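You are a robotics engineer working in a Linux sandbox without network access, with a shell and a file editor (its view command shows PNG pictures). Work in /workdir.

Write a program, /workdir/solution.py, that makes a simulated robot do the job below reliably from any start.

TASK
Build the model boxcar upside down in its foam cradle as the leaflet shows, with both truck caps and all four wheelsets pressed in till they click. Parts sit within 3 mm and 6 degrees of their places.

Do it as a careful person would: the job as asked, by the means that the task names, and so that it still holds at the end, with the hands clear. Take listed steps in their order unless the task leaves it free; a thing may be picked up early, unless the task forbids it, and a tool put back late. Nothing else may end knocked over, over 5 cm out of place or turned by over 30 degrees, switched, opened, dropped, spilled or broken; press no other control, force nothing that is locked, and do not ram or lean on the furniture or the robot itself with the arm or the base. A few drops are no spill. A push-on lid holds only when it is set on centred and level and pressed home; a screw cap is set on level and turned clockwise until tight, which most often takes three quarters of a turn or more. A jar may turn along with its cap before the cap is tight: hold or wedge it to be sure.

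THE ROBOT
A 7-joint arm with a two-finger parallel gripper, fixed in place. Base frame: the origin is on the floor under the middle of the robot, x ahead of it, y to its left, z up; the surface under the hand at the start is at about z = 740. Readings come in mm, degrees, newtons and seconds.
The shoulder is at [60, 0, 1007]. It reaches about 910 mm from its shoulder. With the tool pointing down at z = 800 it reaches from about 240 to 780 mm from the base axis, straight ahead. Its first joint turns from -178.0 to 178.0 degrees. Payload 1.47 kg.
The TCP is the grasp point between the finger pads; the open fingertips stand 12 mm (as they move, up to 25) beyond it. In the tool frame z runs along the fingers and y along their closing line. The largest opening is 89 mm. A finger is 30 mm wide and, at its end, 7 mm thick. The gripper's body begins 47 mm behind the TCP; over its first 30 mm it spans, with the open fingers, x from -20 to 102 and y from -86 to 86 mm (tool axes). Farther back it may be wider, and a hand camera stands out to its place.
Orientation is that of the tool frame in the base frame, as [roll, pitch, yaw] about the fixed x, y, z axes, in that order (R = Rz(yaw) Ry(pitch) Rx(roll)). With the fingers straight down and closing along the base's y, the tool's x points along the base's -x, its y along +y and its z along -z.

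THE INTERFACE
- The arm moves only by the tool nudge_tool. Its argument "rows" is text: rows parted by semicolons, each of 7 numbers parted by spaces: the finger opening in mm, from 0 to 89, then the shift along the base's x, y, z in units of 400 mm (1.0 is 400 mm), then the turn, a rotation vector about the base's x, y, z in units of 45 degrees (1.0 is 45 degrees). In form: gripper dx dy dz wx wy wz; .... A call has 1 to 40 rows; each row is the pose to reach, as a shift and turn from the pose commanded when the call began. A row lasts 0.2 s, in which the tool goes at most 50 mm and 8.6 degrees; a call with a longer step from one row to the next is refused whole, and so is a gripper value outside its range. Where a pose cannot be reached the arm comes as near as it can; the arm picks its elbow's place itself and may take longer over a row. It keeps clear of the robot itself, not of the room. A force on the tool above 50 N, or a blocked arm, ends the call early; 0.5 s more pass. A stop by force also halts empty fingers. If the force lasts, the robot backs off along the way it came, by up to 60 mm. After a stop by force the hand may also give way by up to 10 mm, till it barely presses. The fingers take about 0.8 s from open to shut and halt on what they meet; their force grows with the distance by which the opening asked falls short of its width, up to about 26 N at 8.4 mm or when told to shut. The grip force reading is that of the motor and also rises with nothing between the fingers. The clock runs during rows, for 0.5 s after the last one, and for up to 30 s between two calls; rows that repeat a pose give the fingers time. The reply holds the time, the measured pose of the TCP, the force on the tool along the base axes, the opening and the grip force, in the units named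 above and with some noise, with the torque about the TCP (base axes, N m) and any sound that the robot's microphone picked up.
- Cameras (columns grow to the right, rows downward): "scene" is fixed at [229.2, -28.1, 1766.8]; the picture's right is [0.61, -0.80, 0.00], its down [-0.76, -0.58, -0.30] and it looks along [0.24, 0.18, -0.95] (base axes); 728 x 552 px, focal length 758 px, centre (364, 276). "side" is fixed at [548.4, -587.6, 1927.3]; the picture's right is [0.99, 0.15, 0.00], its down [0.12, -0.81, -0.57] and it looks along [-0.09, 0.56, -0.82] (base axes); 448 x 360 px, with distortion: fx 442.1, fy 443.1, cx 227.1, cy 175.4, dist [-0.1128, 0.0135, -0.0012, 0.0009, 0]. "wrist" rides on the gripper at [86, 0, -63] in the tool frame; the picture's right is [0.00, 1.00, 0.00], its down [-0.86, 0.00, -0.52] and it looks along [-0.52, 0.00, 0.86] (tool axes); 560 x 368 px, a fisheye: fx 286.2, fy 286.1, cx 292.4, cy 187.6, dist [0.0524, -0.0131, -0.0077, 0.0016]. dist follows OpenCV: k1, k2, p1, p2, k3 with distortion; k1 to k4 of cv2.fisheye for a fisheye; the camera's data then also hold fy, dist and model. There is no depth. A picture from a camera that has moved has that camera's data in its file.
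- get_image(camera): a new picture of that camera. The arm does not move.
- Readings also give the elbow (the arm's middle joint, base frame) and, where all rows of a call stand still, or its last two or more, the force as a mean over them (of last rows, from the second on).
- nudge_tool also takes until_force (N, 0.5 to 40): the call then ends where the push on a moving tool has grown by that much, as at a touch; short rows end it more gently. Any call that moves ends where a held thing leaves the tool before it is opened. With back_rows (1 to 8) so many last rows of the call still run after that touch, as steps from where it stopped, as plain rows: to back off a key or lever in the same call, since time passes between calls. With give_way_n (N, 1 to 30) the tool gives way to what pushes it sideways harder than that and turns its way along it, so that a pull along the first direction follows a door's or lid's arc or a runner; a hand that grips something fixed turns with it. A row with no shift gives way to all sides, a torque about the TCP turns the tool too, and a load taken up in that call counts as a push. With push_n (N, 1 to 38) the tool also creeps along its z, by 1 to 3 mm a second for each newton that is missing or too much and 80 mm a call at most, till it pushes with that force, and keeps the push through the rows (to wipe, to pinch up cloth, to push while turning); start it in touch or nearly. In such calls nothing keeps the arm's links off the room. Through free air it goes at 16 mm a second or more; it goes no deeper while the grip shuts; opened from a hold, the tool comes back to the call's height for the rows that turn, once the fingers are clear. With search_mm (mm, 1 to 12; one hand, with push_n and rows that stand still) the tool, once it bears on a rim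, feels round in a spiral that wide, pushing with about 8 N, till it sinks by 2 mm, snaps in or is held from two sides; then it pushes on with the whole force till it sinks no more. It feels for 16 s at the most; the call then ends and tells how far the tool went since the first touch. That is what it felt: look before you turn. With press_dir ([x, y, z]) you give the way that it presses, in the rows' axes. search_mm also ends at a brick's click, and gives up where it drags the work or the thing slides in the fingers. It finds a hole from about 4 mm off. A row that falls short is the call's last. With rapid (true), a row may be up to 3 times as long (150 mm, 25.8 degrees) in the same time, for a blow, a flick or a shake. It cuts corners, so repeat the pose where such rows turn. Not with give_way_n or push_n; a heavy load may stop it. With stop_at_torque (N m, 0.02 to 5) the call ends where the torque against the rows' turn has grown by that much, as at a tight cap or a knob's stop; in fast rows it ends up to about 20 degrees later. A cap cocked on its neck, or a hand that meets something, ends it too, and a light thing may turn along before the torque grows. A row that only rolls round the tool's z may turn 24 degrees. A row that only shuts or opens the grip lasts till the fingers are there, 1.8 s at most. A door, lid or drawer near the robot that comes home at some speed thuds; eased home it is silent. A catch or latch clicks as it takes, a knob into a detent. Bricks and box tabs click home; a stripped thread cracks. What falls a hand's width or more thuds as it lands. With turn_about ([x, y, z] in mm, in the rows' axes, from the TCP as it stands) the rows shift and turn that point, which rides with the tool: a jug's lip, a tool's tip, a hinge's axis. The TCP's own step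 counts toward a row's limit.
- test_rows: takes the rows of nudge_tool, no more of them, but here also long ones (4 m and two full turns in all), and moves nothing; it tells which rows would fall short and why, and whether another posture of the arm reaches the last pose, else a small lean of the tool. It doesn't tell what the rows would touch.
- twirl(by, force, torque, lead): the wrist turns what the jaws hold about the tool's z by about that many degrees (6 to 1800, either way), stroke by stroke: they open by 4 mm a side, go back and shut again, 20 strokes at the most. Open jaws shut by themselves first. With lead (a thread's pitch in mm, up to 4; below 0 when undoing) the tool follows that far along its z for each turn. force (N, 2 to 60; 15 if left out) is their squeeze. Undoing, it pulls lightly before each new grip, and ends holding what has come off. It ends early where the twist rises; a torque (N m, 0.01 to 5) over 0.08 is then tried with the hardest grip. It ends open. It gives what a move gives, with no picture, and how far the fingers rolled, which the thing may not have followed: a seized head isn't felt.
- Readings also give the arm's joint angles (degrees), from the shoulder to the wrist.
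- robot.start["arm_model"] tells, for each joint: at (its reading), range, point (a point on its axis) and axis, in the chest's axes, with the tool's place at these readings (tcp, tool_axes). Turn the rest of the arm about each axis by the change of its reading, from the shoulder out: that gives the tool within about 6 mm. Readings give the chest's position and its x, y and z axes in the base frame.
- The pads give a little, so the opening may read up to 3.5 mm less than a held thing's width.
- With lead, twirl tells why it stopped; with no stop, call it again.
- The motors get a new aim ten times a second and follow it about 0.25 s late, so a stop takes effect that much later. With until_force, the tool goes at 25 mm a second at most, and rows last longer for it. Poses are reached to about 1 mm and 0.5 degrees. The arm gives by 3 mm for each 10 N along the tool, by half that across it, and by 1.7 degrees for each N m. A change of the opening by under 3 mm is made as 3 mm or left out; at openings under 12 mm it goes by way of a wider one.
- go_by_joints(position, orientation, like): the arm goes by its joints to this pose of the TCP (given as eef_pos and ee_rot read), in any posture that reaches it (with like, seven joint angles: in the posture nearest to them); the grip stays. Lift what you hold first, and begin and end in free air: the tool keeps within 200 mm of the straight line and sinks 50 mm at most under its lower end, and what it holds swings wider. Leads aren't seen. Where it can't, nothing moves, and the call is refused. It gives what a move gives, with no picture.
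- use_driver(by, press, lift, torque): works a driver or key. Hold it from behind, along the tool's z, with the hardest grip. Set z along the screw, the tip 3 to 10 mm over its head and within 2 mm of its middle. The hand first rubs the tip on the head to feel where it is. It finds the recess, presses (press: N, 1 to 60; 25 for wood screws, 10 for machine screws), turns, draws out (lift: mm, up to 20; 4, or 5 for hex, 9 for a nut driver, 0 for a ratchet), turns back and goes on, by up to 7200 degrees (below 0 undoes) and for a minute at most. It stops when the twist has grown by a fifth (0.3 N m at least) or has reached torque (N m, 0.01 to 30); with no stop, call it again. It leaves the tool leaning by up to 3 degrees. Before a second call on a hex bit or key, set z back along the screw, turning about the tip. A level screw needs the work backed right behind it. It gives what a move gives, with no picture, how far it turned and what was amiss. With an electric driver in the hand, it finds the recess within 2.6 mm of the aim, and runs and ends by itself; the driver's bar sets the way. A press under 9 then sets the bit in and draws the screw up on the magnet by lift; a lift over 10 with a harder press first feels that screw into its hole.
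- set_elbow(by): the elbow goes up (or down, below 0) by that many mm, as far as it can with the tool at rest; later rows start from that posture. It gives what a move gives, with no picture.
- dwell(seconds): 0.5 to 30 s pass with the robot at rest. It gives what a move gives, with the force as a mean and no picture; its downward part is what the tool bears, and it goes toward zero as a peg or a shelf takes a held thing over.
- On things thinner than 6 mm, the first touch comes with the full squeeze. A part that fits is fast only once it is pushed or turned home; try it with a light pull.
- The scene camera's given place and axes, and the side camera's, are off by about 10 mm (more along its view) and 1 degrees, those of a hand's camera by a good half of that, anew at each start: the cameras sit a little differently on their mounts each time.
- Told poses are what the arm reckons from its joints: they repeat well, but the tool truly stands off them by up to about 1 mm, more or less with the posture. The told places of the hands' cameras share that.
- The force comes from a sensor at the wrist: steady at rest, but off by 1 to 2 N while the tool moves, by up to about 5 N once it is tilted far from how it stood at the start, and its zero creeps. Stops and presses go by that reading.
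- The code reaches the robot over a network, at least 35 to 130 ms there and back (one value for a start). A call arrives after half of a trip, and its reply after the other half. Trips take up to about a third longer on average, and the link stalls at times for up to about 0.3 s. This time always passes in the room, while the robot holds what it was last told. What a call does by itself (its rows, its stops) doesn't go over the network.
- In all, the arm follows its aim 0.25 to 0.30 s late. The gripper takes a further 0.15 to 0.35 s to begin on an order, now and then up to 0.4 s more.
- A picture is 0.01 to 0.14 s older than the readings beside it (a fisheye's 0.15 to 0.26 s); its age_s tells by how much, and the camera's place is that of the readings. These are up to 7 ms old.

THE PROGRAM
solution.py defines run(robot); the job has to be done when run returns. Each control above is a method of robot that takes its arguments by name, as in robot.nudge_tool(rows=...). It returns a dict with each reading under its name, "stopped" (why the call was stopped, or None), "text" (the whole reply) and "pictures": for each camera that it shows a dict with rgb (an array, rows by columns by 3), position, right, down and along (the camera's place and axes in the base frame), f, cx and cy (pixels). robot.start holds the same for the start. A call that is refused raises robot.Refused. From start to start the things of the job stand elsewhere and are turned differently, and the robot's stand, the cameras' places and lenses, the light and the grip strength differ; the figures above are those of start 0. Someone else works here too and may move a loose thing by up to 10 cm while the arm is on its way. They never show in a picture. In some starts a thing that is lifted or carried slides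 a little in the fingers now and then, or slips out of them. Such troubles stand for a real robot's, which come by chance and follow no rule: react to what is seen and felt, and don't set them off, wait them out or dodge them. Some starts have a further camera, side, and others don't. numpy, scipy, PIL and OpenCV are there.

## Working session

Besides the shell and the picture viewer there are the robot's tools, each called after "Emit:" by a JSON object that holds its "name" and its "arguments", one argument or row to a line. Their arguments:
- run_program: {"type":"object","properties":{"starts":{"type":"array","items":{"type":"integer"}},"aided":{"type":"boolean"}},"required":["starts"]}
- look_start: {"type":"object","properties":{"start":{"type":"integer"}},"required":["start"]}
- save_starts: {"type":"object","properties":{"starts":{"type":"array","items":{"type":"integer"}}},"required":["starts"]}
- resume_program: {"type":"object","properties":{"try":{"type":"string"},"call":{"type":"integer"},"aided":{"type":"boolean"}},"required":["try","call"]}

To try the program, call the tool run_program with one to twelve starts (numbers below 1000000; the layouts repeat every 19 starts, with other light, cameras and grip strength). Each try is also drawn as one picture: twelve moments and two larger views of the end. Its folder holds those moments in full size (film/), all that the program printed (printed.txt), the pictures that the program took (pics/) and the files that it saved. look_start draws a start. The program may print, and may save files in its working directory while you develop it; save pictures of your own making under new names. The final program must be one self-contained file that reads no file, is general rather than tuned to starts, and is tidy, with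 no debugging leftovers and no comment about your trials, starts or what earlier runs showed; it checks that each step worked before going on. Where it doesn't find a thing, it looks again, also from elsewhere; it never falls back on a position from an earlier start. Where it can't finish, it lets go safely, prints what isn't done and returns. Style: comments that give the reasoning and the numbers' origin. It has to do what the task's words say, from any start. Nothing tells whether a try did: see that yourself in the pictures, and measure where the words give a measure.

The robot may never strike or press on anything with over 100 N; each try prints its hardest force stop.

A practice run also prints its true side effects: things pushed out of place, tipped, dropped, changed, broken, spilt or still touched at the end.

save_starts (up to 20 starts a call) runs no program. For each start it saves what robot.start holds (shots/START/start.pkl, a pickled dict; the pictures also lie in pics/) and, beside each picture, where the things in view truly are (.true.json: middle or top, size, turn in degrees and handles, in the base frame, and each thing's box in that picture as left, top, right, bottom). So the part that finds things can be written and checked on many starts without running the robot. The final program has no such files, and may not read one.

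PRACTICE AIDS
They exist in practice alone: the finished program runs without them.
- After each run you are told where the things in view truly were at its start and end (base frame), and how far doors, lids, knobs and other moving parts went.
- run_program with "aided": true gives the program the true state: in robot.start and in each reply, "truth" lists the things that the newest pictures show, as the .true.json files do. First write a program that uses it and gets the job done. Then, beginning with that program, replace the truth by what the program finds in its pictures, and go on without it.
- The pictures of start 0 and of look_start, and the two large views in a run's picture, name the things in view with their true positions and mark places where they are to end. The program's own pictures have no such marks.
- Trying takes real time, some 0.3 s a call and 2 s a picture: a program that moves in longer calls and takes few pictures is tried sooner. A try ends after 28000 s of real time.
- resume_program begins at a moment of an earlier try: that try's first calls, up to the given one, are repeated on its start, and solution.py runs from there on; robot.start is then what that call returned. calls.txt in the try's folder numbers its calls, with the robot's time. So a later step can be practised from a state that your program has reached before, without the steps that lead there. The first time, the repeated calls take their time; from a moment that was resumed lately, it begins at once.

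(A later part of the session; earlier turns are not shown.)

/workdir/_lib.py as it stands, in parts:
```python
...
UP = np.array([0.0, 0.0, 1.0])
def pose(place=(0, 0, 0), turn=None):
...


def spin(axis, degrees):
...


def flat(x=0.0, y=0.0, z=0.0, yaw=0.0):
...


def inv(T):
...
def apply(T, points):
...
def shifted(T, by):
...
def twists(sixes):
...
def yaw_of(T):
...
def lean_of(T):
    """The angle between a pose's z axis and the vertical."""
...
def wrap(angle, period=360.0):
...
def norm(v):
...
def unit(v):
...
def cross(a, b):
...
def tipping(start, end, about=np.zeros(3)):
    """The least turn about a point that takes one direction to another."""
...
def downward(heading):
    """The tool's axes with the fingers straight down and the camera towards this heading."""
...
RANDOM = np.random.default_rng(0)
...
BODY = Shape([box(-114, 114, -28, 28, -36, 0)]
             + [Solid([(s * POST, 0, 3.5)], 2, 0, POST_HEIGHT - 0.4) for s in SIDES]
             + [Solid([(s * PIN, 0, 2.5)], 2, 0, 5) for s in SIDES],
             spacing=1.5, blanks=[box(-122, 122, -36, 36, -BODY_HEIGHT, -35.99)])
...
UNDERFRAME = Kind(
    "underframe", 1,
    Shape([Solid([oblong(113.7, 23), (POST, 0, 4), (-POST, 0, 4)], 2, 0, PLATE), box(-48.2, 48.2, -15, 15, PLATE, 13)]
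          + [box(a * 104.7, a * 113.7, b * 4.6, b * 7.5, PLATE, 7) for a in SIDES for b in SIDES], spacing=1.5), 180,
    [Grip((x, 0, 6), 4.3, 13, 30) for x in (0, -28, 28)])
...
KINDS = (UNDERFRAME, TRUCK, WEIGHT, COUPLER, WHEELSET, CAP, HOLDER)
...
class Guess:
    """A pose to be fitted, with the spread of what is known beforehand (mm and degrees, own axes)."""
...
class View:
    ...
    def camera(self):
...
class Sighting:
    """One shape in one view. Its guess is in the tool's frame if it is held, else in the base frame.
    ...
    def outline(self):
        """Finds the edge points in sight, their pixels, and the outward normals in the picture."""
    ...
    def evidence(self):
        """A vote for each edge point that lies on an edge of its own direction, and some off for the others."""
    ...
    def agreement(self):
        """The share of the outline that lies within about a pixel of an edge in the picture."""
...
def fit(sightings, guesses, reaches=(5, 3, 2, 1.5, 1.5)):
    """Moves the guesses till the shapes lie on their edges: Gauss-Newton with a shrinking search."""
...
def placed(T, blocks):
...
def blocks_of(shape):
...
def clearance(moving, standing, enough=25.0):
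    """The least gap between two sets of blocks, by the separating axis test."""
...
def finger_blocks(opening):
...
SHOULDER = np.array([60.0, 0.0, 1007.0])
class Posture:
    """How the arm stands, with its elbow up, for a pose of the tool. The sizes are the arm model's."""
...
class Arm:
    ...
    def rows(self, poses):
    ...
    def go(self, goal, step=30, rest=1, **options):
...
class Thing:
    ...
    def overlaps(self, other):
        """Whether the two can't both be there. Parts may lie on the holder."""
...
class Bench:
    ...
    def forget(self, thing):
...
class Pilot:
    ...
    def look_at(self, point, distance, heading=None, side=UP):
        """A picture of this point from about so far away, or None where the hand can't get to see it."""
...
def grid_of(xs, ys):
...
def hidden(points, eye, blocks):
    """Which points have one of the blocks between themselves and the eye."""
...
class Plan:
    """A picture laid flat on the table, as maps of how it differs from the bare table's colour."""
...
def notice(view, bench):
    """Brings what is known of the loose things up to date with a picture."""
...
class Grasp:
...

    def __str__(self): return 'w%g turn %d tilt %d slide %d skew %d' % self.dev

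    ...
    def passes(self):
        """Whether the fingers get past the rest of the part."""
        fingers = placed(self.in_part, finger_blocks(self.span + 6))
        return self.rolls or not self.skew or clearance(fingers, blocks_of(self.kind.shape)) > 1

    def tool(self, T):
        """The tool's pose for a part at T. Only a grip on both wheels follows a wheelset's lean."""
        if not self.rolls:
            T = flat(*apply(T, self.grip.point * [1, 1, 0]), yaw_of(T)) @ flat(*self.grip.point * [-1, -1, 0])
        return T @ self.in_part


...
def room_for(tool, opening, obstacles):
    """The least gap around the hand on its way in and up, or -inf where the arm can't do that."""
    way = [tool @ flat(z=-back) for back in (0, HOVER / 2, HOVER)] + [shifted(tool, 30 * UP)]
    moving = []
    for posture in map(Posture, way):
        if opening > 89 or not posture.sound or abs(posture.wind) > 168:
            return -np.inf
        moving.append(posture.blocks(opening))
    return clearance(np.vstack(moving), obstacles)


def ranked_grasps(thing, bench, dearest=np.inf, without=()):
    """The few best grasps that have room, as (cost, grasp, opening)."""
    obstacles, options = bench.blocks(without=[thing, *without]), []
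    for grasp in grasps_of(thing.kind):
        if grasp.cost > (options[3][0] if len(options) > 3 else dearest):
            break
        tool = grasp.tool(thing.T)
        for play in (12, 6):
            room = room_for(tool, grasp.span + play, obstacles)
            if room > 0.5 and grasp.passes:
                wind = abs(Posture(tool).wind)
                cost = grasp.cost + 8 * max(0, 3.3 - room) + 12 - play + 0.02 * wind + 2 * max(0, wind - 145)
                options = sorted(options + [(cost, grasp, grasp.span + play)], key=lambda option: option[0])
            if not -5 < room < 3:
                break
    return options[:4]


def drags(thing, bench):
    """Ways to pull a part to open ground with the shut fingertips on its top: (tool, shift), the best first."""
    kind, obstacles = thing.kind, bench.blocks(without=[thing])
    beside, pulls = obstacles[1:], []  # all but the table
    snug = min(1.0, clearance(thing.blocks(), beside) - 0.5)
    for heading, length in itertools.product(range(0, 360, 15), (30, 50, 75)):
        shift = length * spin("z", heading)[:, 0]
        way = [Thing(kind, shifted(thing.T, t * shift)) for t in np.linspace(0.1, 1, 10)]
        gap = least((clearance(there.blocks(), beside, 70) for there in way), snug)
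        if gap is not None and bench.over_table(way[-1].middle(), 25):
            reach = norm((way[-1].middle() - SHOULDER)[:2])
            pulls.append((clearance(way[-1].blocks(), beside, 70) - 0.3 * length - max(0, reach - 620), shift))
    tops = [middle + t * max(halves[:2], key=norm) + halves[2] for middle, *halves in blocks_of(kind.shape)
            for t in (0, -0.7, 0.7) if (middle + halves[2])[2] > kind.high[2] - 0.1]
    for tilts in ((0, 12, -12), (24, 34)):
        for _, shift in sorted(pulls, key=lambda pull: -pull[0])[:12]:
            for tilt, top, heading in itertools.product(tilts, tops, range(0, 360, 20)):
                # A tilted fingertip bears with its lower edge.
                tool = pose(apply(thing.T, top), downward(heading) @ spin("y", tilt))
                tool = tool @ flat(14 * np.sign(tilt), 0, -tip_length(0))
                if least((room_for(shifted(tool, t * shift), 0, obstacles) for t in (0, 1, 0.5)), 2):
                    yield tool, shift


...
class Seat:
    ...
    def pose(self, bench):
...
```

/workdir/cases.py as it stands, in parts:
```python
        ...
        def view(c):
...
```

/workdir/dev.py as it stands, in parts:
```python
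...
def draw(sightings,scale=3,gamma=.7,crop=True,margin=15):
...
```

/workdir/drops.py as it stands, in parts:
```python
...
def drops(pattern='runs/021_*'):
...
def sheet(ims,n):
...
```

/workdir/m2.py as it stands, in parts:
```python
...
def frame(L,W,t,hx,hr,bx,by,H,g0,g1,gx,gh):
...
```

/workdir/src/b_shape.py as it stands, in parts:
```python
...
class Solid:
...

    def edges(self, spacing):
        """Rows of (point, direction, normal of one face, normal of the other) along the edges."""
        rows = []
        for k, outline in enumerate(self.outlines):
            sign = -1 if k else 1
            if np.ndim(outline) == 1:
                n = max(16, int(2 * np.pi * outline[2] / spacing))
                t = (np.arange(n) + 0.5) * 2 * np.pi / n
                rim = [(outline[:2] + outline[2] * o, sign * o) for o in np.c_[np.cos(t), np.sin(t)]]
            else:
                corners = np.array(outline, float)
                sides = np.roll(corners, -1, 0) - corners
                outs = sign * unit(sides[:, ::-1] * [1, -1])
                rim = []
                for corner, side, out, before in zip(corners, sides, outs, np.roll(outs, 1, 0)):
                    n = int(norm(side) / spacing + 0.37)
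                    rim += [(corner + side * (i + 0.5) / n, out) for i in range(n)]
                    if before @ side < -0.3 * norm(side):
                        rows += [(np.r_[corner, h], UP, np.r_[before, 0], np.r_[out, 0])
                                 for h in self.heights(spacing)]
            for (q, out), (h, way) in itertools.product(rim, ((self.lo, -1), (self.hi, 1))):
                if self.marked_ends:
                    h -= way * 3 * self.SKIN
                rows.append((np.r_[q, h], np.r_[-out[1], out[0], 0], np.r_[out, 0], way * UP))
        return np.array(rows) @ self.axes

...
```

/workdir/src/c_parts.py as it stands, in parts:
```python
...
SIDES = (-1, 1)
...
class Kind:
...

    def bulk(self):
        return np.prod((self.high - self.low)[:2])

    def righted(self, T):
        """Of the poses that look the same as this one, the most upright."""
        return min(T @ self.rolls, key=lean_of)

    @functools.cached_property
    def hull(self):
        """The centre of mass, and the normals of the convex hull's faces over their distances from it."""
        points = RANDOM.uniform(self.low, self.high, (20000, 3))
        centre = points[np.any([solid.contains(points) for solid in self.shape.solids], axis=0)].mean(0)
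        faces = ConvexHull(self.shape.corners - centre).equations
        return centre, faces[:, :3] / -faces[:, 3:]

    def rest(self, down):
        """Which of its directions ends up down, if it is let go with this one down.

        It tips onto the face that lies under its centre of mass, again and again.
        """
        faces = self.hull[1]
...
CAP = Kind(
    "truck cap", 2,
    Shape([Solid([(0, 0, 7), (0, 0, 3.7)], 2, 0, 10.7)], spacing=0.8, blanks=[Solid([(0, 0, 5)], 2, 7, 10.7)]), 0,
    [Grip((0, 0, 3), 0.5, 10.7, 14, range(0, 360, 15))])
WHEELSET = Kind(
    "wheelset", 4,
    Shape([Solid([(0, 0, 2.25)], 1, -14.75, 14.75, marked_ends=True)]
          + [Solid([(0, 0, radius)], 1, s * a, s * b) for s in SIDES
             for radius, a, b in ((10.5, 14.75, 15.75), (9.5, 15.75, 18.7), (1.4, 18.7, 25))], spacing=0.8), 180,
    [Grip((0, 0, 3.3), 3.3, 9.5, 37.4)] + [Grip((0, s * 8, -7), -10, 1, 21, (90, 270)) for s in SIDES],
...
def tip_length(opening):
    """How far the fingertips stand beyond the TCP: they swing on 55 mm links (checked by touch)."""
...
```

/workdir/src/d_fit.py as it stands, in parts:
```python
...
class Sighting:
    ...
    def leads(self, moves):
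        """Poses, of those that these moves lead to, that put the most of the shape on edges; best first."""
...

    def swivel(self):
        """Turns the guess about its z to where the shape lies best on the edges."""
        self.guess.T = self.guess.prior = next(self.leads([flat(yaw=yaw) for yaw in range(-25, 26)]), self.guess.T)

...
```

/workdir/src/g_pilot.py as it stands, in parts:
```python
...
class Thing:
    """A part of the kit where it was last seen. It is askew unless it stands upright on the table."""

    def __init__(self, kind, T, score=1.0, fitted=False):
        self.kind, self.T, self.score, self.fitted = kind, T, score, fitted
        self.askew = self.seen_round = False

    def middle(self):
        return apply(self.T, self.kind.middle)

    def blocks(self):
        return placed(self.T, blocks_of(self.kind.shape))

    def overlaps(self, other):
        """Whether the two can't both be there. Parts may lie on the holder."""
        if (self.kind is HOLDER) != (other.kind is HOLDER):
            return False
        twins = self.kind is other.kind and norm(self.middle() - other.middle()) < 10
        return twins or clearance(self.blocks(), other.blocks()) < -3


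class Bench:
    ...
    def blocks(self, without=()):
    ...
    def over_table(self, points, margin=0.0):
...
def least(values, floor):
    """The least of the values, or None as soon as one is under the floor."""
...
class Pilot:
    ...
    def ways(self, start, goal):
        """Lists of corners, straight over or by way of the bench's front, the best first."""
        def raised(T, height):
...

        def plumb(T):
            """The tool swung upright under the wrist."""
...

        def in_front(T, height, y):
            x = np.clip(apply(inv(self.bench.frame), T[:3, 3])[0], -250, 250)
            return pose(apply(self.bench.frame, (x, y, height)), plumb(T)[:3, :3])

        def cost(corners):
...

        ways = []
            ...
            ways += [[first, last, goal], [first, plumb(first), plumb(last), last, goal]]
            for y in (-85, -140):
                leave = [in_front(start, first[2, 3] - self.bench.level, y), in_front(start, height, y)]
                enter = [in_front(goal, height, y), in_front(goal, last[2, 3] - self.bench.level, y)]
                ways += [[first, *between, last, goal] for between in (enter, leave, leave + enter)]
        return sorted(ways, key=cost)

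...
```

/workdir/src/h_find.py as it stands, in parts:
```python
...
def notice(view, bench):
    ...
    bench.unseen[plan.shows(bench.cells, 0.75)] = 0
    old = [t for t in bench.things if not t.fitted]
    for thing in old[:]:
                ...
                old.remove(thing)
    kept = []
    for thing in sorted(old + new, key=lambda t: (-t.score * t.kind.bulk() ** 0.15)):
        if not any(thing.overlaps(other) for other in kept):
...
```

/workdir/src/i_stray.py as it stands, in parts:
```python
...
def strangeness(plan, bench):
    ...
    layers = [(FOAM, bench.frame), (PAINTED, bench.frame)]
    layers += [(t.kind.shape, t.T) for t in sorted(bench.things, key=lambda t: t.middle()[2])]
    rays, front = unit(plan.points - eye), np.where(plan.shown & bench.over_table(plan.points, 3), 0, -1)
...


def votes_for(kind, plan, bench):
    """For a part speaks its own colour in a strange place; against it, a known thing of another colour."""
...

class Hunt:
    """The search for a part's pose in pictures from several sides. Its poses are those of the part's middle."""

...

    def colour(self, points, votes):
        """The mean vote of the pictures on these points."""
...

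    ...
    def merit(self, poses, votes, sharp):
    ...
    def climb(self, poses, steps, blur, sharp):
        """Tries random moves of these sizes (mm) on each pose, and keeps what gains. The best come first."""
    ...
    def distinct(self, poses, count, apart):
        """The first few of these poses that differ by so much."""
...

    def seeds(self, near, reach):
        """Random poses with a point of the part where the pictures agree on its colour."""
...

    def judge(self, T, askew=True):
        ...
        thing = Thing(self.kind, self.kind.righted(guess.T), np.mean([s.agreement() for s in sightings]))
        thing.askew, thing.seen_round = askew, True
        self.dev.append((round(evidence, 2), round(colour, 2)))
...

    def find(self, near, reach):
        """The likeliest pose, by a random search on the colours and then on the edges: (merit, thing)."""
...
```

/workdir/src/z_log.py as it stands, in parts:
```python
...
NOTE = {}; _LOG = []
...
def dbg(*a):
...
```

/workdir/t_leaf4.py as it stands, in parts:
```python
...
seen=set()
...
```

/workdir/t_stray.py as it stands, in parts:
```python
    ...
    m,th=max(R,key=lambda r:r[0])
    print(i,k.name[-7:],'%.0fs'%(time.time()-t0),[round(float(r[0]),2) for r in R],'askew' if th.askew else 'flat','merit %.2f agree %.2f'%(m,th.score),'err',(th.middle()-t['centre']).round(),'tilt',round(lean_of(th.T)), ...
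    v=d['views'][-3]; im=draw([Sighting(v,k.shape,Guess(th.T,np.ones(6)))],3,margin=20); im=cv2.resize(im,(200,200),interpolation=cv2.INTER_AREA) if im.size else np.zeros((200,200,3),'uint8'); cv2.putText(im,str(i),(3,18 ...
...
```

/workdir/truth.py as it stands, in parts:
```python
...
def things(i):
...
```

```bash
cd /workdir && cp -r src v/src_ctx6 && python - <<'E'
import re
def sub(f,a,b,n=1):
    s=open(f).read(); assert s.count(a)>=1,(f,a); assert n==0 or s.count(a)==n,(f,a,s.count(a)); open(f,'w').write(s.replace(a,b))
# ---- shapes
sub('src/b_shape.py','''    def edges(self, spacing):''','''    def walls(self, spacing):
        """Points all over the faces that run along the axis."""
        ring = np.vstack([tail + np.outer(np.arange(0, 1, spacing / norm(side)), side)
                          for tail, side in zip(self.tails, self.sides)])
        heights = np.linspace(self.lo, self.hi, 2 + int((self.hi - self.lo) / spacing))
        return np.array([np.r_[q, h] for q in ring for h in heights]) @ self.axes

    def edges(self, spacing):''')
sub('src/c_parts.py','''    @functools.cached_property
    def hull(self):''','''    @functools.cached_property
    def skin(self):
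        return np.vstack([solid.walls(1.5) for solid in self.shape.solids])

    @functools.cached_property
    def hull(self):''')
# ---- things and ways
sub('src/g_pilot.py','''    """A part of the kit where it was last seen. It is askew unless it stands upright on the table."""
''','''    """A part of the kit where it was last seen. It is askew unless it stands upright on the table.

    It is examined once pictures from several sides have told which way up it lies.
    """
''')
sub('src/g_pilot.py','self.askew = self.seen_round = False','self.askew = self.examined = False')
sub('src/g_pilot.py','''        def in_front(T, height, y):
            x = np.clip(apply(inv(self.bench.frame), T[:3, 3])[0], -250, 250)
            return pose(apply(self.bench.frame, (x, y, height)), plumb(T)[:3, :3])
''','''        def in_front(T, height, y, upright):
            """Two corners: forward from T, as it is or swinging upright, and from there to the height."""
            x, _, z = apply(inv(self.bench.frame), T[:3, 3])
            return [pose(apply(self.bench.frame, (np.clip(x, -250, 250), y, level)), turned[:3, :3])
                    for level, turned in ((z, plumb(T) if upright else T), (height, plumb(T)))]
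''')
sub('src/g_pilot.py','''            for y in (-85, -140):
                leave = [in_front(start, first[2, 3] - self.bench.level, y), in_front(start, height, y)]
                enter = [in_front(goal, height, y), in_front(goal, last[2, 3] - self.bench.level, y)]
''','''            for y, upright in itertools.product((-85, -140), (True, False)):
                leave, enter = in_front(first, height, y, upright), in_front(last, height, y, upright)[::-1]
''')
# ---- notice leaves askew things alone
sub('src/h_find.py','old = [t for t in bench.things if not t.fitted]','old = [t for t in bench.things if not (t.fitted or t.askew)]')
sub('src/h_find.py','''    kept = []
    for thing in sorted(old + new''','''    kept = [t for t in bench.things if t.askew]
    for thing in sorted(old + new''')
sub('src/d_fit.py','''self.leads([flat(yaw=yaw) for yaw in range(-25, 26)])''','''self.leads([flat(yaw=yaw) for yaw in range(-reach, reach + 1)])''')
sub('src/d_fit.py','def swivel(self):','def swivel(self, reach):')
E
cat > src/i_grasp.py <<'E'
# ---------------------------------------------------------------- choosing a grasp

HOVER = 45.0  # the last picture of a part is taken from this far back along the fingers


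class Grasp:
    """A way to take a part that stands upright: the tool's pose in the part's frame, with the jaws shut on it.

    The tilt, about the closing line, gains reach and keeps the wrist from walls. The slide runs
    along the pads. With a skew, the pads meet the part at an angle. A part is fitted only from a
    square and upright grasp; the others serve to bring it to where there is room for that.
    """

    def __init__(self, kind, grip, turn, tilt, slide, skew):
        self.kind, self.grip, self.width, self.skew = kind, grip, grip.width, skew
        self.dev = (grip.width, turn, tilt, slide, skew)
        axes, tip_to_tcp = downward(turn + skew) @ spin("y", tilt), flat(z=-tip_length(grip.width))
        first = grip is kind.grips[0]
        self.rolls = first and kind is WHEELSET  # a tilt about the axle leaves the hold as it is
        self.fits = first and not skew and abs(slide) < 10 and (self.rolls or not tilt)
        if self.rolls:
            in_tips = flat(slide, 0, -grip.point[2]) @ tip_to_tcp
            self.in_part = pose(turn=axes) @ in_tips
            self.in_hand = inv(pose(turn=downward(turn)) @ in_tips)
            self.depth = grip.top - grip.point[2]
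        else:
            # The lower corner of a tilted fingertip, 15 mm from its middle, has to stay off the floor.
            t = np.radians(tilt)
            height = max(grip.point[2], grip.floor + 15 * abs(np.sin(t)))
            self.in_part = flat(*grip.point[:2], height, turn + skew) @ flat(slide, yaw=-turn - skew)
            self.in_part = self.in_part @ pose(turn=axes) @ tip_to_tcp
            self.in_hand = inv(self.in_part) @ flat(yaw=turn * (kind is CAP))  # x runs along the pads
            self.depth = grip.top - height + slide * np.tan(t) if abs(slide) < 15 * np.cos(t) - 1.5 else 0
        self.thin = self.depth < 4.5 and grip.floor < 1 and not self.rolls
        # The pads' edges meet skewed faces sooner.
        s = np.radians(abs(skew))
        self.span = (grip.width + 30 * np.sin(s)) / np.cos(s)
        self.cost = (abs(tilt) * (0.3 if self.rolls else 1) + slide**2 / 6 + 2 * abs(skew)
                     + (0 if self.fits else 100 + 8 * max(0, 5 - self.depth)))

    def __str__(self): return 'w%g turn %d tilt %d slide %d skew %d' % self.dev

    @functools.cached_property
    def passes(self):
        """Whether the fingers get past the rest of the part."""
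        fingers = placed(self.in_part, finger_blocks(self.span + 6))
        return self.rolls or not self.skew or clearance(fingers, blocks_of(self.kind.shape)) > 1

    def suits(self, tool, obstacles):
        return self.passes

    def tool(self, T):
        """The tool's pose for a part at T. Only a grip on both wheels follows a wheelset's lean."""
        if not self.rolls:
            T = flat(*apply(T, self.grip.point * [1, 1, 0]), yaw_of(T)) @ flat(*self.grip.point * [-1, -1, 0])
        return T @ self.in_part

    def releases(self):
        """Ways to set the part down at the origin: the tool's pose, and the part's once it is let go."""
        lying = flat(*-self.kind.middle[:2], -self.kind.low[2])
        yield lying @ self.in_part, lying


@functools.lru_cache(None)
def grasps_of(kind):
    tilts, skews = (0, 12, -12, 24, -24, 34, 43, 50), (0,) if kind is CAP else (0, 15, -15, 30, -30, 45, -45)
    ways = list(itertools.product(tilts, (0, 5, -5, 9, -9, 12, -12), skews))
    options = [Grasp(kind, grip, turn, *how) for grip in kind.grips for turn in grip.turns
               for how in (ways[:1] if grip.exact else ways)]
    # Beyond 30 degrees of skew, only a thin wall is sure to swing in line with the pads.
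    sound = [grasp for grasp in options if grasp.depth > 2.4 and (abs(grasp.skew) < 45 or grasp.width < 10)]
    return sorted(sound, key=lambda grasp: grasp.cost)


def extent(blocks, directions):
    """How far the blocks reach along each of the directions."""
    along = directions @ np.swapaxes(blocks, 1, 2)
    return (along[..., 0] + abs(along[..., 1:]).sum(-1)).max(0)


class Pinch:
    """A way to take a part that lies askew, so as to set it down more nearly upright. It serves as a grasp."""

    fits = thin = False
    # The hand may let go with any of these tilts and rolls.
    TILTS, ROLLS = np.meshgrid(np.arange(-63.0, 71, 7), np.arange(-42.0, 43, 7))
    AXES = downward(0) @ spin("xy", np.c_[ROLLS.ravel(), TILTS.ravel()])

    def __init__(self, kind, in_part, width, cost):
        self.kind, self.in_part, self.in_hand, self.width, self.span = kind, in_part, inv(in_part), width, width
        downs = -self.AXES[:, 2]
        self.rests = kind.rest(downs @ self.in_hand[:3, :3])
        # The lowest point of the part, of the opened fingers or of the hand comes down to the table.
        self.heights = np.max([(downs @ apply(self.in_hand, kind.shape.corners).T).max(1),
                               extent(finger_blocks(round(width) + 12), downs) + 1, extent(Posture.HAND, downs) + 8], axis=0)
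        falls = self.heights - downs @ apply(self.in_hand, kind.hull[0])
        falls -= (self.rests @ (kind.shape.corners - kind.hull[0]).T).max(1)
        leans = np.degrees(np.arccos(np.clip((-self.rests @ kind.rolls[:, :3, 2].T).max(1), -1, 1)))
        # A way counts as its worst neighbour does, since the part's pose is known to a few degrees only.
        leans = cv2.dilate(leans.reshape(self.TILTS.shape), np.ones((3, 3)))
        self.costs = (1.5 * leans + 0.4 * abs(self.TILTS) + 0.6 * abs(self.ROLLS)).ravel() + 1.5 * falls
        self.cost = cost + self.costs.min()

    def __str__(self): return 'pinch w%.0f %s cost %.0f rel %.0f' % (self.width, self.dev, self.cost, self.costs.min())

    def suits(self, tool, obstacles):
        """Whether the jaws shut on nothing but the part."""
        return clearance(placed(tool, finger_blocks(round(self.width))), obstacles) > -0.5

    def tool(self, T):
        return T @ self.in_part

    def releases(self):
        for k in np.argsort(self.costs)[[0, 1, 3, 7, 15, 31, 63, 127]]:
            tool = pose(self.heights[k] * UP, self.AXES[k])
            held = tool @ self.in_hand
            corners = apply(held, self.kind.shape.corners)
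            fallen = tipping(held[:3, :3] @ self.rests[k], -UP, corners[corners[:, 2].argmin()]) @ held
            middle = apply(fallen, self.kind.middle) * [1, 1, 0]
            yield shifted(tool, -middle), shifted(fallen, -middle - apply(fallen, self.kind.shape.corners)[:, 2].min() * UP)


def bite(points, centre):
    """For a part's points as seen from the fingertips: (width, its middle, cost) of the hold, or None.

    The width has to be the same with the pads 1.5 mm off, and they have to bear on opposite patches.
    """
    inner, outer = (points[(abs(points[:, 0]) < 15 + slack) & (points[:, 2] < slack)] for slack in (-1.5, 1.5))
    if len(inner) < 8 or np.ptp(outer[:, 1]) > min(np.ptp(inner[:, 1]) + 0.5, 75) or outer[:, 2].min() < -55:
        return None
    across = inner[:, 1]
    patches = inner[across < across.min() + 0.3, ::2], inner[across > across.max() - 0.3, ::2]
    low, high = np.maximum(*(patch.min(0) for patch in patches)), np.minimum(*(patch.max(0) for patch in patches))
    if (high - low).min() < -0.5 or norm(high - low) < 0.8:
        return None
    cost = 3 * max(0, 8 - norm(high - low)) + 4 * max(0, 5 + low[1]) + 0.3 * norm((low + high) / 2 - centre[::2])
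    return np.ptp(across), (across.min() + across.max()) / 2, cost


def pinches(thing, level):
    """The pinches across each of a part's axes that is within 40 degrees of level, the best first."""
    kind, T, options = thing.kind, thing.T, []
    lines = T[:3, :3].T
    if kind in (CAP, WHEELSET):
        axis = lines[2 if kind is CAP else 1]
        lines = [axis, *Rotation.from_rotvec(np.outer(range(0, 180, 30), axis), degrees=True).apply(unit(cross(axis, UP + 1e-3)))]
    for line, way, tilt in itertools.product(lines, SIDES, (0, 18, -18, 33, -33, 48, 62)):
        if abs(line[2]) > np.sin(np.radians(40)):
            continue
        along = unit(line * line[2] - UP)
        axes = np.c_[cross(way * line, along), way * line, along] @ spin("y", tilt)
        points, centre = apply(T, kind.skin) @ axes, apply(T, kind.hull[0]) @ axes
        low, high = points.min(0), points.max(0)
        for x in np.arange(low[0] - 10, high[0] + 10, max(3, (high - low)[0] / 20)):
            strip = points[abs(points[:, 0] - x) < 17]
            for z in strip[:, 2].min() + np.array([3.5, 5, 7, 10, 14, 20]):
                hold = bite(strip - (x, 0, z), centre - (x, 0, z))
                if hold:
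                    width, y, cost = hold
                    tips = pose(axes @ (x, y, z), axes)
                    if tips[2, 3] - abs(axes[2, :2]) @ (15, width / 2 + 13) > level + 0.3:
                        cost += 0.4 * abs(tilt) + 40 * abs(line[2])
                        options.append(Pinch(kind, inv(T) @ tips @ flat(z=-tip_length(width)), width, cost))
                        options[-1].dev = 'tilt %d incline %.0f' % (tilt, np.degrees(np.arcsin(line[2])))
    return sorted(options, key=lambda pinch: pinch.cost)


def room_for(tool, opening, obstacles):
    """The least gap around the hand on its way in and up, or -inf where the arm can't do that."""
    way = [tool @ flat(z=-back) for back in (0, HOVER / 2, HOVER)] + [shifted(tool, 30 * UP)]
    moving = []
    for posture in map(Posture, way):
        if opening > 89 or not posture.sound or abs(posture.wind) > 168:
            return -np.inf
        moving.append(posture.blocks(opening))
    return clearance(np.vstack(moving), obstacles)


def ranked_grasps(thing, bench, dearest=np.inf, without=()):
    """The few best grasps that have room, as (cost, grasp, opening)."""
    obstacles, options = bench.blocks(without=[thing, *without]), []
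    for grasp in pinches(thing, bench.level) if thing.askew else grasps_of(thing.kind):
        if grasp.cost > (options[3][0] if len(options) > 3 else dearest):
            break
        tool = grasp.tool(thing.T)
        for play in (12, 6):
            room = room_for(tool, grasp.span + play, obstacles)
            if room > 0.5 and grasp.suits(tool, obstacles):
                wind = abs(Posture(tool).wind)
                cost = grasp.cost + 8 * max(0, 3.3 - room) + 12 - play + 0.02 * wind + 2 * max(0, wind - 145)
                options = sorted(options + [(cost, grasp, grasp.span + play)], key=lambda option: option[0])
            if not -5 < room < 3:
                break
    return options[:4]


def drags(thing, bench):
    """Ways to pull a part to open ground with the shut fingertips on its top: (tool, shift), the best first."""
    kind, obstacles = thing.kind, bench.blocks(without=[thing])
    beside, pulls = obstacles[1:], []  # all but the table
    snug = min(1.0, clearance(thing.blocks(), beside) - 0.5)
    for heading, length in itertools.product(range(0, 360, 15), (30, 50, 75)):
        shift = length * spin("z", heading)[:, 0]
        way = [Thing(kind, shifted(thing.T, t * shift)) for t in np.linspace(0.1, 1, 10)]
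        gap = least((clearance(there.blocks(), beside, 70) for there in way), snug)
        if gap is not None and bench.over_table(way[-1].middle(), 25):
            reach = norm((way[-1].middle() - SHOULDER)[:2])
            pulls.append((clearance(way[-1].blocks(), beside, 70) - 0.3 * length - max(0, reach - 620), shift))
    tops = [middle + t * max(halves[:2], key=norm) + halves[2] for middle, *halves in blocks_of(kind.shape)
            for t in (0, -0.7, 0.7) if (middle + halves[2])[2] > kind.high[2] - 0.1]
    if thing.askew:
        tops = [kind.skin[apply(thing.T, kind.skin)[:, 2].argmax()]]
    # The fingertips bear with their middle, near one end, or tilted and with their lower edge.
    for holds in (((0, 0), (12, 14), (-12, -14)), ((0, 12), (0, -12)), ((24, 14), (34, 14), (48, 14))):
        for _, shift in sorted(pulls, key=lambda pull: -pull[0])[:12]:
            for (tilt, slide), top, heading in itertools.product(holds, tops, range(0, 360, 20)):
                tool = pose(apply(thing.T, top), downward(heading) @ spin("y", tilt)) @ flat(slide, 0, -tip_length(0))
                if least((room_for(shifted(tool, t * shift), 0, obstacles) for t in (0, 1, 0.5)), 2):
                    yield tool, shift
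                    break


E
cat > t_pinch.py <<'E'
from drops import *
import time
D=drops()
for i in eval(sys.argv[1]):
    d=D[i]; b=d['bench']; k=d['kind']
    h=Hunt(k,d['views'][-3:],b); m,th=max((h.find(np.array(d['truth']['centre']),45) for _ in range(1)),key=lambda r:r[0]); b.things.append(th)
    t0=time.time(); G=ranked_grasps(th,b)
    print(i,k.name,'merit %.2f'%m,th.askew,round(lean_of(th.T)),apply(inv(b.frame),th.middle()).round(),'%.1fs'%(time.time()-t0))
    for c,g,o in G[:2]:
        tool,lying=next(g.releases()); print('    ',round(c),g,o,'| release lean',round(180-lean_of(tool)),'height',round(tool[2,3]),'->',round(lean_of(k.righted(lying))))
    if not G: print('    drags',len(list(itertools.islice(drags(th,b),4))))
E
sed -i 's/thing.askew, thing.seen_round = askew, True/thing.askew, thing.examined = askew, True/' src/i_stray.py; python t_pinch.py "[6,10,11,12,17,18,19,20,22,23,24]"; python t_route.py | grep -v "^\[("
```

```text
6 truck frame merit 0.59 True 6 [-19. -93.  11.] 1.3s
     8 pinch w48 tilt 0 incline -6 cost 6 rel 0 60.000000000000114 | release lean 0 height 29 -> 0
     8 pinch w48 tilt 0 incline -6 cost 6 rel 0 60.000000000000114 | release lean 0 height 32 -> 0
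10 wheelset merit 0.34 True 2 [-62.  -0.  82.] 2.4s
     16 pinch w50 tilt 0 incline -2 cost 14 rel 1 62.00000000000023 | release lean 0 height 24 -> 0
     16 pinch w50 tilt 0 incline -2 cost 14 rel 1 62.00000000000023 | release lean 0 height 24 -> 0
11 coupler merit 0.73 True 170 [-193.   11.    4.] 0.6s
     208 pinch w17 tilt -18 incline 0 cost 206 rel 182 29.0 | release lean 72 height 44 -> 90
     216 pinch w17 tilt -18 incline 0 cost 215 rel 182 29.0 | release lean 72 height 44 -> 90
12 coupler merit 0.66 True 170 [118. -63.   4.] 0.4s
     88 pinch w12 tilt -33 incline -1 cost 87 rel 68 24.000000000000114 | release lean 63 height 47 -> 0
     89 pinch w12 tilt -33 incline -1 cost 87 rel 68 24.000000000000114 | release lean 63 height 52 -> 0
17 wheelset merit 0.38 True 1 [102.   1.  79.] 1.9s
     5 pinch w37 tilt 0 incline -1 cost 4 rel 1 49.40000000000009 | release lean 0 height 38 -> 1
     5 pinch w37 tilt 0 incline -1 cost 4 rel 1 49.40000000000009 | release lean 0 height 38 -> 1
18 wheelset merit 0.47 True 37 [-61.  -4.  86.] 1.8s
     32 pinch w21 tilt 0 incline 0 cost 32 rel 14 32.9995357747256 | release lean 0 height 49 -> 0
     32 pinch w21 tilt 0 incline 0 cost 32 rel 14 32.9995357747256 | release lean 0 height 49 -> 0
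19 steel weight merit 0.28 True 51 [-7. 10. 77.] 0.9s
     75 pinch w9 tilt -18 incline 39 cost 75 rel 39 21.000000000000114 | release lean 37 height 40 -> 0
     75 pinch w9 tilt -18 incline 39 cost 75 rel 39 21.000000000000114 | release lean 37 height 38 -> 0
20 underframe merit 0.22 True 175 [   9. -132.    8.] 0.7s
     210 pinch w46 tilt -33 incline 5 cost 209 rel 191 58.000000000000114 | release lean 70 height 110 -> 0
     212 pinch w46 tilt -33 incline 5 cost 211 rel 191 58.00000000000006 | release lean 70 height 122 -> 0
22 coupler merit 0.42 True 12 [-31. -79.  33.] 0.8s
     14 pinch w12 tilt 0 incline 8 cost 14 rel 4 24.000000000000114 | release lean 7 height 28 -> 0
     14 pinch w12 tilt 0 incline 8 cost 14 rel 4 24.000000000000114 | release lean 7 height 28 -> 0
23 truck frame merit 0.23 True 27 [124. -78.  21.] 1.5s
     26 pinch w50 tilt 0 incline -13 cost 26 rel 10 62.00000000000009 | release lean 21 height 31 -> 0
     27 pinch w50 tilt 0 incline -13 cost 26 rel 10 62.00000000000009 | release lean 21 height 30 -> 0
24 truck cap merit 0.35 True 94 [-79. -77.   8.] 1.2s
     148 pinch w11 tilt 0 incline -4 cost 146 rel 135 22.70000000000016 | release lean 0 height 36 -> 90
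     148 pinch w11 tilt 0 incline -4 cost 146 rel 135 22.70000000000016 | release lean 0 height 36 -> 90
[-264.61  109.93   -0.07   -0.      0.    115.61] [ 0.   75.    0.    0.   -0.    0.27]
219 w22 turn 0 tilt 12 slide -9 skew -30 48.7239199200323 [-255.61   63.87   72.18] (array([ 0.14, -0.16,  0.  ]), np.float64(40.6532435088338)) 8.819781610388844 1.3868127105481847 11.937917935989027
True
233 w22 turn 0 tilt 12 slide -12 skew -30 48.7239199200323 [-255.84   60.88   72.18] (array([ 0.14, -0.16,  0.  ]), np.float64(40.6532435088338)) 10.24066707547044 1.6305680353235061 12.036234474218826
True
[  5.08 -58.5    0.09   0.    -0.   166.87]
198 w54.5 turn 90 tilt 0 slide 12 skew 0 66.5 0.584206127332159
198 w54.5 turn 90 tilt 0 slide 12 skew 0 60.5 1.2656340704369384
4
```

```bash
cd /workdir && python - <<'E'
def sub(f,a,b,n=1):
    s=open(f).read(); assert s.count(a)>=1,(f,a); assert n==0 or s.count(a)==n,(f,a,s.count(a)); open(f,'w').write(s.replace(a,b))
f='src/i_stray.py'
sub(f,'''for t in sorted(bench.things, key=lambda t: t.middle()[2])]''','''for t in sorted(bench.things, key=lambda t: t.middle()[2]) if t.score > 0.5]''')
sub(f,'''class Hunt:''','''def hints(kind, plan, bench):
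    """Where a picture shows something of this kind's colour that isn't known: (strength, point)."""
    votes = cv2.GaussianBlur(np.maximum(votes_for(kind, plan, bench), 0), (0, 0), 3 + kind.high[0] / 15)
    eye, blocks = plan.view.camera()[:3, 3], bench.blocks()
    votes *= bench.over_table(plan.points, -5)
    for _ in range(4):
        at = np.unravel_index(votes.argmax(), votes.shape)
        # It lies where its line of sight first meets something.
        ray = np.linspace(eye, plan.points[at], 60)
        yield votes[at], ray[max(30, (~hidden(ray, eye, blocks)).sum() - 1)]
        votes[norm(plan.points - plan.points[at]) < 20 + kind.high[0]] = 0


class Hunt:''')
E
cat > t_hint.py <<'E'
from drops import *
import time
D=drops(); ims=[]
for i,d in enumerate(D):
    b=d['bench']; k=d['kind']; v=d['views'][0]; c=np.array(d['truth']['centre'])
    old=list(b.things); plan=notice(v,b); new=[t for t in b.things if t not in old]
    H=list(hints(k,plan,b)) if 0 else None
    txt=' '.join('%s%s%.2f@%d'%('*' if t.kind is k else '',t.kind.name[-5:],t.score,norm(t.middle()-c)) for t in new)
    for t in new: b.forget(t)
    H=list(hints(k,plan,b))
    print(i,k.name[-7:],'off %d'%norm((c-d['at'])[:2]),'|',' '.join('%.2f@%d(%d)'%(s,norm(p-c),norm((p-d['at'])[:2])) for s,p in H),'|',txt)
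E
python t_hint.py
```

```text
0 k frame off 1 | 0.70@14(11) 0.43@25(24) 0.40@153(152) 0.31@74(73) | 
1 k frame off 3 | 0.64@12(16) 0.64@204(192) 0.55@99(74) 0.39@126(106) | *frame0.82@0
2 uck cap off 44 | 0.41@1(45) 0.00@26(41) 0.00@26(19) 0.00@27(71) | frame0.72@221 *k cap0.71@0
3 heelset off 57 | 0.82@117(68) 0.79@95(58) 0.73@242(236) 0.71@243(229) | frame0.75@105 *elset0.57@1
4 coupler off 83 | 0.34@11(93) 0.06@153(49) 0.04@89(135) 0.02@106(40) | *upler0.82@0
5 coupler off 55 | 0.33@9(61) 0.31@128(126) 0.23@84(98) 0.04@150(157) | *upler0.88@0
6 k frame off 37 | 0.68@124(96) 0.65@13(38) 0.37@134(102) 0.23@148(154) | *frame0.75@2
7 k frame off 49 | 0.71@118(51) 0.69@116(52) 0.65@114(126) 0.65@92(19) | *frame0.78@0 *frame0.73@107
8 uck cap off 63 | 0.53@329(277) 0.52@1(64) 0.49@280(227) 0.37@303(251) | frame0.74@121 frame0.71@228 *k cap0.83@0
9 heelset off 94 | 0.82@242(156) 0.81@304(210) 0.81@253(162) 0.75@329(243) | older0.74@92 frame0.74@249 *elset0.71@2 *elset0.27@312
10 heelset off 4 | 0.73@21(16) 0.73@103(70) 0.72@124(96) 0.64@21(21) | 
11 coupler off 67 | 0.38@12(78) 0.20@149(72) 0.06@92(13) 0.02@78(141) | *upler0.70@2
12 coupler off 40 | 0.33@9(46) 0.28@113(67) 0.01@66(22) 0.00@114(95) | *upler0.61@1
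13 k frame off 27 | 0.65@15(40) 0.14@30(20) 0.12@154(155) 0.11@180(180) | *frame0.86@0 upler0.54@130
14 k frame off 11 | 0.65@109(101) 0.63@119(99) 0.62@13(23) 0.47@93(67) | *frame0.83@0 *frame0.83@92
15 uck cap off 35 | 0.54@1(35) 0.00@211(176) 0.00@26(31) 0.00@26(55) | frame0.82@123 frame0.73@206 *k cap0.81@0
16 uck cap off 25 | 0.53@0(26) 0.03@51(32) 0.00@27(50) 0.00@27(50) | *k cap0.86@0 upler0.58@141
17 heelset off 4 | 0.79@41(36) 0.77@129(103) 0.74@216(199) 0.73@24(21) | k cap0.77@165
18 heelset off 2 | 0.77@122(95) 0.76@102(68) 0.72@38(37) 0.70@16(6) | 
19  weight off 7 | 0.59@22(20) 0.57@27(30) 0.26@85(73) 0.18@164(146) | 
20 erframe off 10 | 0.73@41(38) 0.17@96(100) 0.02@167(163) 0.00@157(166) | 
21 coupler off 31 | 0.57@127(102) 0.31@10(35) 0.08@84(89) 0.08@132(125) | *upler0.80@1 eight0.25@79
22 coupler off 72 | 0.43@30(83) 0.36@173(137) 0.14@110(74) 0.05@105(99) | 
23 k frame off 113 | 0.73@18(120) 0.62@141(124) 0.61@143(40) 0.51@146(42) | upler0.61@158
24 uck cap off 15 | 0.37@2(16) 0.00@96(90) 0.00@158(137) 0.00@27(38) | frame0.56@190 *k cap0.68@2 upler0.52@54
```

```bash
cd /workdir && python - <<'E'
f='src/i_stray.py'; s=open(f).read()
a=s.index('class Hunt:'); 
s=s[:a]+'''class Hunt:
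    """The search for a part's pose near a point, in pictures from several sides. It works on poses of the middle."""

    def __init__(self, kind, near, views, bench):
        self.kind, self.near, self.bench, self.plans = kind, near, bench, [Plan(view, bench) for view in views]
        self.votes = [votes_for(kind, plan, bench) for plan in self.plans]
        self.rows = kind.shape.rows[RANDOM.permutation(len(kind.shape.rows))[:120]] - [kind.middle, *np.zeros((3, 3))]
        self.inner = self.rows[:, 0] - 0.8 * (self.rows[:, 2] + self.rows[:, 3])
        self.radii = np.sqrt((self.inner**2).mean(0).sum() - (self.inner**2).mean(0))  # about its three axes
        # The votes that the part's edges could win in plain sight.
        plain = Guess(pose(near - kind.middle), np.ones(6))
        self.full = max(30, sum(Sighting(view, kind.shape, plain).outline().share.sum() for view in views))

'''+s[s.index('    def colour(self, points, votes):'):s.index('    def seeds(self, near, reach):')]+'''    def seeds(self, count=12000):
        """Random poses with a point of the part where the pictures agree on its colour."""
        steps = np.arange(-60, 60, 3.0)
        floor = grid_of(self.near[0] + steps, self.near[1] + steps) + self.bench.level * UP
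        points = np.vstack([floor + z * UP for z in np.arange(2, 100, 4.0)])
        chances = np.clip(self.colour(points, self.votes), 0.001, 1) ** 3 * np.exp(-norm(points - self.near) / 25)
        poses = twists(np.c_[np.zeros((count, 5)), RANDOM.uniform(-180, 180, count)])
        # Most parts land about upright.
        poses[:, :3, :3] = poses[:, :3, :3] @ Rotation.from_quat(
            RANDOM.normal(size=(count, 4)) + RANDOM.choice([0, 8], (count, 1)) * [0, 0, 0, 1]).as_matrix()
        poses[:, :3, 3] = RANDOM.choice(points.reshape(-1, 3), count, p=(chances / chances.sum()).ravel())
        return poses @ twists(np.c_[-RANDOM.choice(self.inner, count), np.zeros((count, 3))])

    def leads(self):
        """The best poses of a random search, on the colours first and then on the edges."""
        poses = self.climb(self.seeds(), [], 2, False)[:1000]
        poses = self.climb(poses, np.geomspace(5, 1, 50), 1, False)
        poses = self.climb(self.distinct(poses, 150, 2), np.geomspace(2, 0.5, 40), 0.5, True)
        # A part's outline looks much the same when it is turned over or end for end.
        turns = np.array([pose(turn=turn) for turn in Rotation.create_group("O").as_matrix()])
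        poses = (self.distinct(poses, 8, 3)[:, None] @ turns).reshape(-1, 4, 4)
        poses = self.climb(poses, np.geomspace(3, 1, 30), 1, False)
        return self.climb(poses[:100], np.geomspace(2, 0.4, 70), 0.5, True)[:8]

    def judge(self, T, askew=True):
        """Fits the part from this pose to all the pictures. Returns it as a thing, with its merit."""
        kind, bench, sightings = self.kind, self.bench, []
        guess = Guess(T @ pose(-kind.middle), [3, 3, 3, 8, 8, 8] if askew else [3, 3, 0.3, 0.01, 0.01, 8])
        known = [(t.kind.shape, t.T) for t in bench.things if norm(t.middle() - T[:3, 3]) < 60 + t.kind.high[0]]
        for plan in self.plans:
            screens = [Sighting(plan.view, shape, Guess(S, np.ones(6))) for shape, S in known + [(BODY, bench.body)]]
            sightings.append(Sighting(plan.view, kind.shape, guess, screens=screens))
        fit(sightings, [guess], (3, 2, 1.5, 1.5))
        thing = Thing(kind, kind.righted(guess.T), np.mean([s.agreement() for s in sightings]))
        thing.askew, thing.examined = askew, True
        # A part has to rest on something; the table's block is sunk by 3 mm.
        thing.merit = (sum(s.evidence() for s in sightings) / self.full
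                       + 0.3 * self.merit((guess.T @ pose(kind.middle))[None], self.votes, False)[0]
                       - 0.02 * max(0, clearance(thing.blocks(), bench.blocks()) - 5))
        return thing

    def find(self, expected=None):
        """The likeliest thing. An expected pose also tells between two that look alike."""
        def worth(thing):
            return thing.merit + (0 if expected is None else 0.02 * thing.T[:3, 2] @ expected[:3, 2])

        middle = pose(self.kind.middle)
        things = [] if expected is None else [self.judge(expected @ middle)]
        for _ in range(3):
            things += map(self.judge, self.leads())
            best = max(things, key=worth)
            if best.merit > 0.4:
                break
        best = max([best] + [self.judge(best.T @ middle @ pose(turn=spin(axis, 180))) for axis in "xyz"], key=worth)
        # If it lies about upright on the table, it is likeliest to lie quite so.
        height = self.bench.level + self.kind.middle[2] - self.kind.low[2]
        upright = self.judge(flat(*best.middle()[:2], height, yaw_of(best.T)), askew=False)
        self.dev = [round(t.merit, 2) for t in (best, upright)]
        return upright if lean_of(best.T) < 20 and upright.merit > best.merit - 0.03 else best


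def examine(pilot, kind, point, expected=None):
    """Looks at a place from three sides and enters the part that lies there. Tells whether there is one."""
    bench = pilot.bench
    for second in (False, True):
        views = [pilot.look_at(point, 260 if kind is UNDERFRAME else 180, side=bench.frame[:3, :3] @ unit(np.array(side)))
                 for side in ((0, -0.5, 0.87), (0.45, 0.05, 0.87), (-0.45, 0.05, 0.87))]
        if not any(views):
            return False
        hunt = Hunt(kind, point, [view for view in views if view], bench)
        thing = hunt.find(expected)
        dbg('examine', kind.name, apply(inv(bench.frame), point).round(), '->', apply(inv(bench.frame), thing.middle()).round(), 'askew' if thing.askew else 'flat', round(lean_of(thing.T)), hunt.dev, round(thing.score, 2))
        NOTE.setdefault('hunts', []).append((len(pilot.arm.robot.log), kind.name, point, expected, thing.T, sum(map(bool, views)), [(t.kind.name, t.T, t.score, t.fitted) for t in bench.things]))
        if thing.merit < 0.1 or not bench.over_table(thing.middle(), -5):
            return False
        if second or thing.merit > 0.35 or norm(thing.middle() - point) < 20:
            break
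        point = thing.middle()
    if thing.merit < 0.2 or thing.score < 0.5:
        return False
    bench.things = [t for t in bench.things if t.score > 0.5 or not t.overlaps(thing)] + [thing]
    return True


'''
open(f,'w').write(s)
E
cat > t_stray.py <<'E'
from drops import *
import time
D=drops(*sys.argv[3:]); ims=[]; wrong=int(sys.argv[2])
for i in (eval(sys.argv[1]) or range(len(D))):
    d=D[i]; b=d['bench']; t=d['truth']; t0=time.time(); k=d['kind']; c=np.array(t['centre'])
    old=list(b.things); notice(d['views'][0],b); E=None
    for x in b.things[:]:
        if x not in old and norm(x.middle()-c)<20: b.forget(x); E=x.T if x.kind is k else E
    if wrong: k=KINDS[(KINDS.index(k)+1+i%5)%6]; E=None
    h=Hunt(k,c+RANDOM.normal(0,7,3),d['views'][-3:],b); th=h.find(E)
    print(i,k.name[-7:],'%.0fs'%(time.time()-t0),[float(x) for x in h.dev],'askew' if th.askew else 'flat','agree %.2f'%th.score,'err',(th.middle()-t['centre']).round(),'tilt',round(lean_of(th.T)),t['tilt'],'yaw',round(wrap(yaw_of(th.T)-t['yaw'],k.period or 1)),flush=True)
    v=d['views'][-3]; im=draw([Sighting(v,k.shape,Guess(th.T,np.ones(6)))],3,margin=20); im=cv2.resize(im,(200,200),interpolation=cv2.INTER_AREA) if im.size else np.zeros((200,200,3),'uint8'); cv2.putText(im,str(i),(3,18),0,.6,(0,0,255),2); ims.append(im)
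cv2.imwrite('v/a%d.png'%wrong,sheet(ims,8))
E
export OMP_NUM_THREADS=1 OPENBLAS_NUM_THREADS=1; python t_stray.py 0 0 > v/s0.txt 2>&1 & sleep 3; python t_stray.py 0 1 > v/s1.txt 2>&1; wait; cat v/s0.txt; cut -d' ' -f1-12 v/s1.txt | cut -c1-62
```

```text
0 k frame 20s [0.37, -0.04] askew agree 0.70 err [-0. -0.  1.] tilt 1 0 yaw 0
1 k frame 11s [0.55, 0.55] flat agree 0.85 err [0. 0. 1.] tilt 0 0 yaw 0
2 uck cap 10s [0.33, 0.32] flat agree 0.66 err [-1. -0.  1.] tilt 0 0 yaw 0
3 heelset 18s [0.11, 0.01] askew agree 0.51 err [15. 42. 45.] tilt 4 80 yaw 59
4 coupler 9s [0.73, 0.72] flat agree 0.91 err [-0. -0.  1.] tilt 0 0 yaw 0
5 coupler 11s [0.7, 0.7] flat agree 0.92 err [ 1. -0.  0.] tilt 0 0 yaw 0
6 k frame 10s [0.59, 0.27] askew agree 0.89 err [ 1. -0.  1.] tilt 6 6 yaw 0
7 k frame 11s [0.57, 0.57] flat agree 0.88 err [0. 0. 0.] tilt 0 0 yaw 0
8 uck cap 8s [0.48, 0.48] flat agree 0.75 err [1. 0. 0.] tilt 0 0 yaw 0
9 heelset 19s [0.34, 0.32] flat agree 0.79 err [1. 0. 0.] tilt 0 4 yaw 0
10 heelset 20s [0.34, -0.05] askew agree 0.62 err [-0. -1. -0.] tilt 1 10 yaw -1
11 coupler 10s [0.74, 0.35] askew agree 0.89 err [0. 0. 1.] tilt 170 170 yaw 0
12 coupler 12s [0.63, 0.28] askew agree 0.89 err [-0. -0.  1.] tilt 170 170 yaw 0
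13 k frame 12s [0.6, 0.6] flat agree 0.91 err [0. 0. 0.] tilt 0 0 yaw 0
14 k frame 11s [0.59, 0.59] flat agree 0.89 err [1. 0. 1.] tilt 0 0 yaw 0
15 uck cap 8s [0.54, 0.54] flat agree 0.82 err [ 0. -0.  0.] tilt 0 0 yaw 0
16 uck cap 9s [0.58, 0.59] flat agree 0.82 err [0. 0. 0.] tilt 0 0 yaw 0
17 heelset 21s [0.37, 0.03] askew agree 0.67 err [-0.  1. -0.] tilt 2 15 yaw 1
18 heelset 11s [0.48, -0.02] askew agree 0.78 err [1. 1. 1.] tilt 38 37 yaw 3
19  weight 14s [0.48, -0.06] askew agree 0.81 err [ 1. -2.  1.] tilt 23 25 yaw 0
20 erframe 22s [0.3, 0.03] askew agree 0.61 err [ 1. -1.  0.] tilt 9 9 yaw -1
21 coupler 11s [0.49, 0.47] flat agree 0.73 err [-1. -2.  1.] tilt 0 0 yaw 0
22 coupler 20s [0.32, -0.18] askew agree 0.70 err [ 0. -0.  1.] tilt 12 9 yaw 0
23 k frame 23s [0.2, -0.06] askew agree 0.63 err [-0. -1.  1.] tilt 27 27 yaw 0
24 uck cap 17s [0.36, 0.08] askew agree 0.73 err [-0. -2.  1.] tilt 95 86 yaw 0
0  weight 17s [0.05, -0.17] askew agree 0.81 err [-34. 
1 coupler 15s [0.17, -0.26] askew agree 0.63 err [60. 28. 32.]
2  weight 12s [0.04, -0.04] askew agree 0.15 err [104. -17.
3  weight 16s [0.01, -0.27] askew agree 0.30 err [73. 13.
4  weight 14s [0.04, -0.34] askew agree 0.45 err [ 41.
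5 heelset 19s [0.2, -0.09] askew agree 0.60 err [83.  5.
6 coupler 14s [0.31, 0.3] flat agree 0.66 err [33. -8. -4.]
7 heelset 19s [0.18, 0.16] flat agree 0.37 err [5. 2. 2.]
8 coupler 16s [0.13, -0.23] askew agree 0.41 err [88. 10. 35.]
9 coupler 17s [-0.47, -0.26] askew agree 0.04 err [-51. -67. 
10 uck cap 16s [0.05, -0.29] askew agree 0.59 err [-15. -15.
11 uck cap 15s [-0.16, -0.48] askew agree 0.36 err [-27. 
12 erframe 19s [0.07, -0.09] askew agree 0.67 err [-40. 124. 
13 uck cap 16s [-0.17, -0.52] askew agree 0.31 err [ 22.
14 erframe 15s [0.0, -0.09] askew agree 0.48 err [ 15. 149.
15 erframe 15s [0.02, -0.05] askew agree 0.27 err [ 69. 155.
16 k frame 17s [0.07, -0.07] askew agree 0.00 err [105. 
17 k frame 18s [0.08, -0.13] askew agree 0.45 err [ 
18  weight 15s [-0.03, -0.13] askew agree 0.54 err [ -4.
19 k frame 20s [-0.07, -0.17] askew agree 0.35 err [ 8.
20 k frame 21s [0.06, -0.11] askew agree 0.34 err [31. 53.
21 uck cap 16s [-0.17, -0.54] askew agree 0.29 err [ -4.
22 erframe 22s [0.14, -0.06] askew agree 0.66 err [-14. -75. -
23 uck cap 17s [-0.23, -0.35] askew agree 0.32 err [26. 25.
24 heelset 21s [0.12, 0.06] askew agree 0.31 err [44.  2.
```

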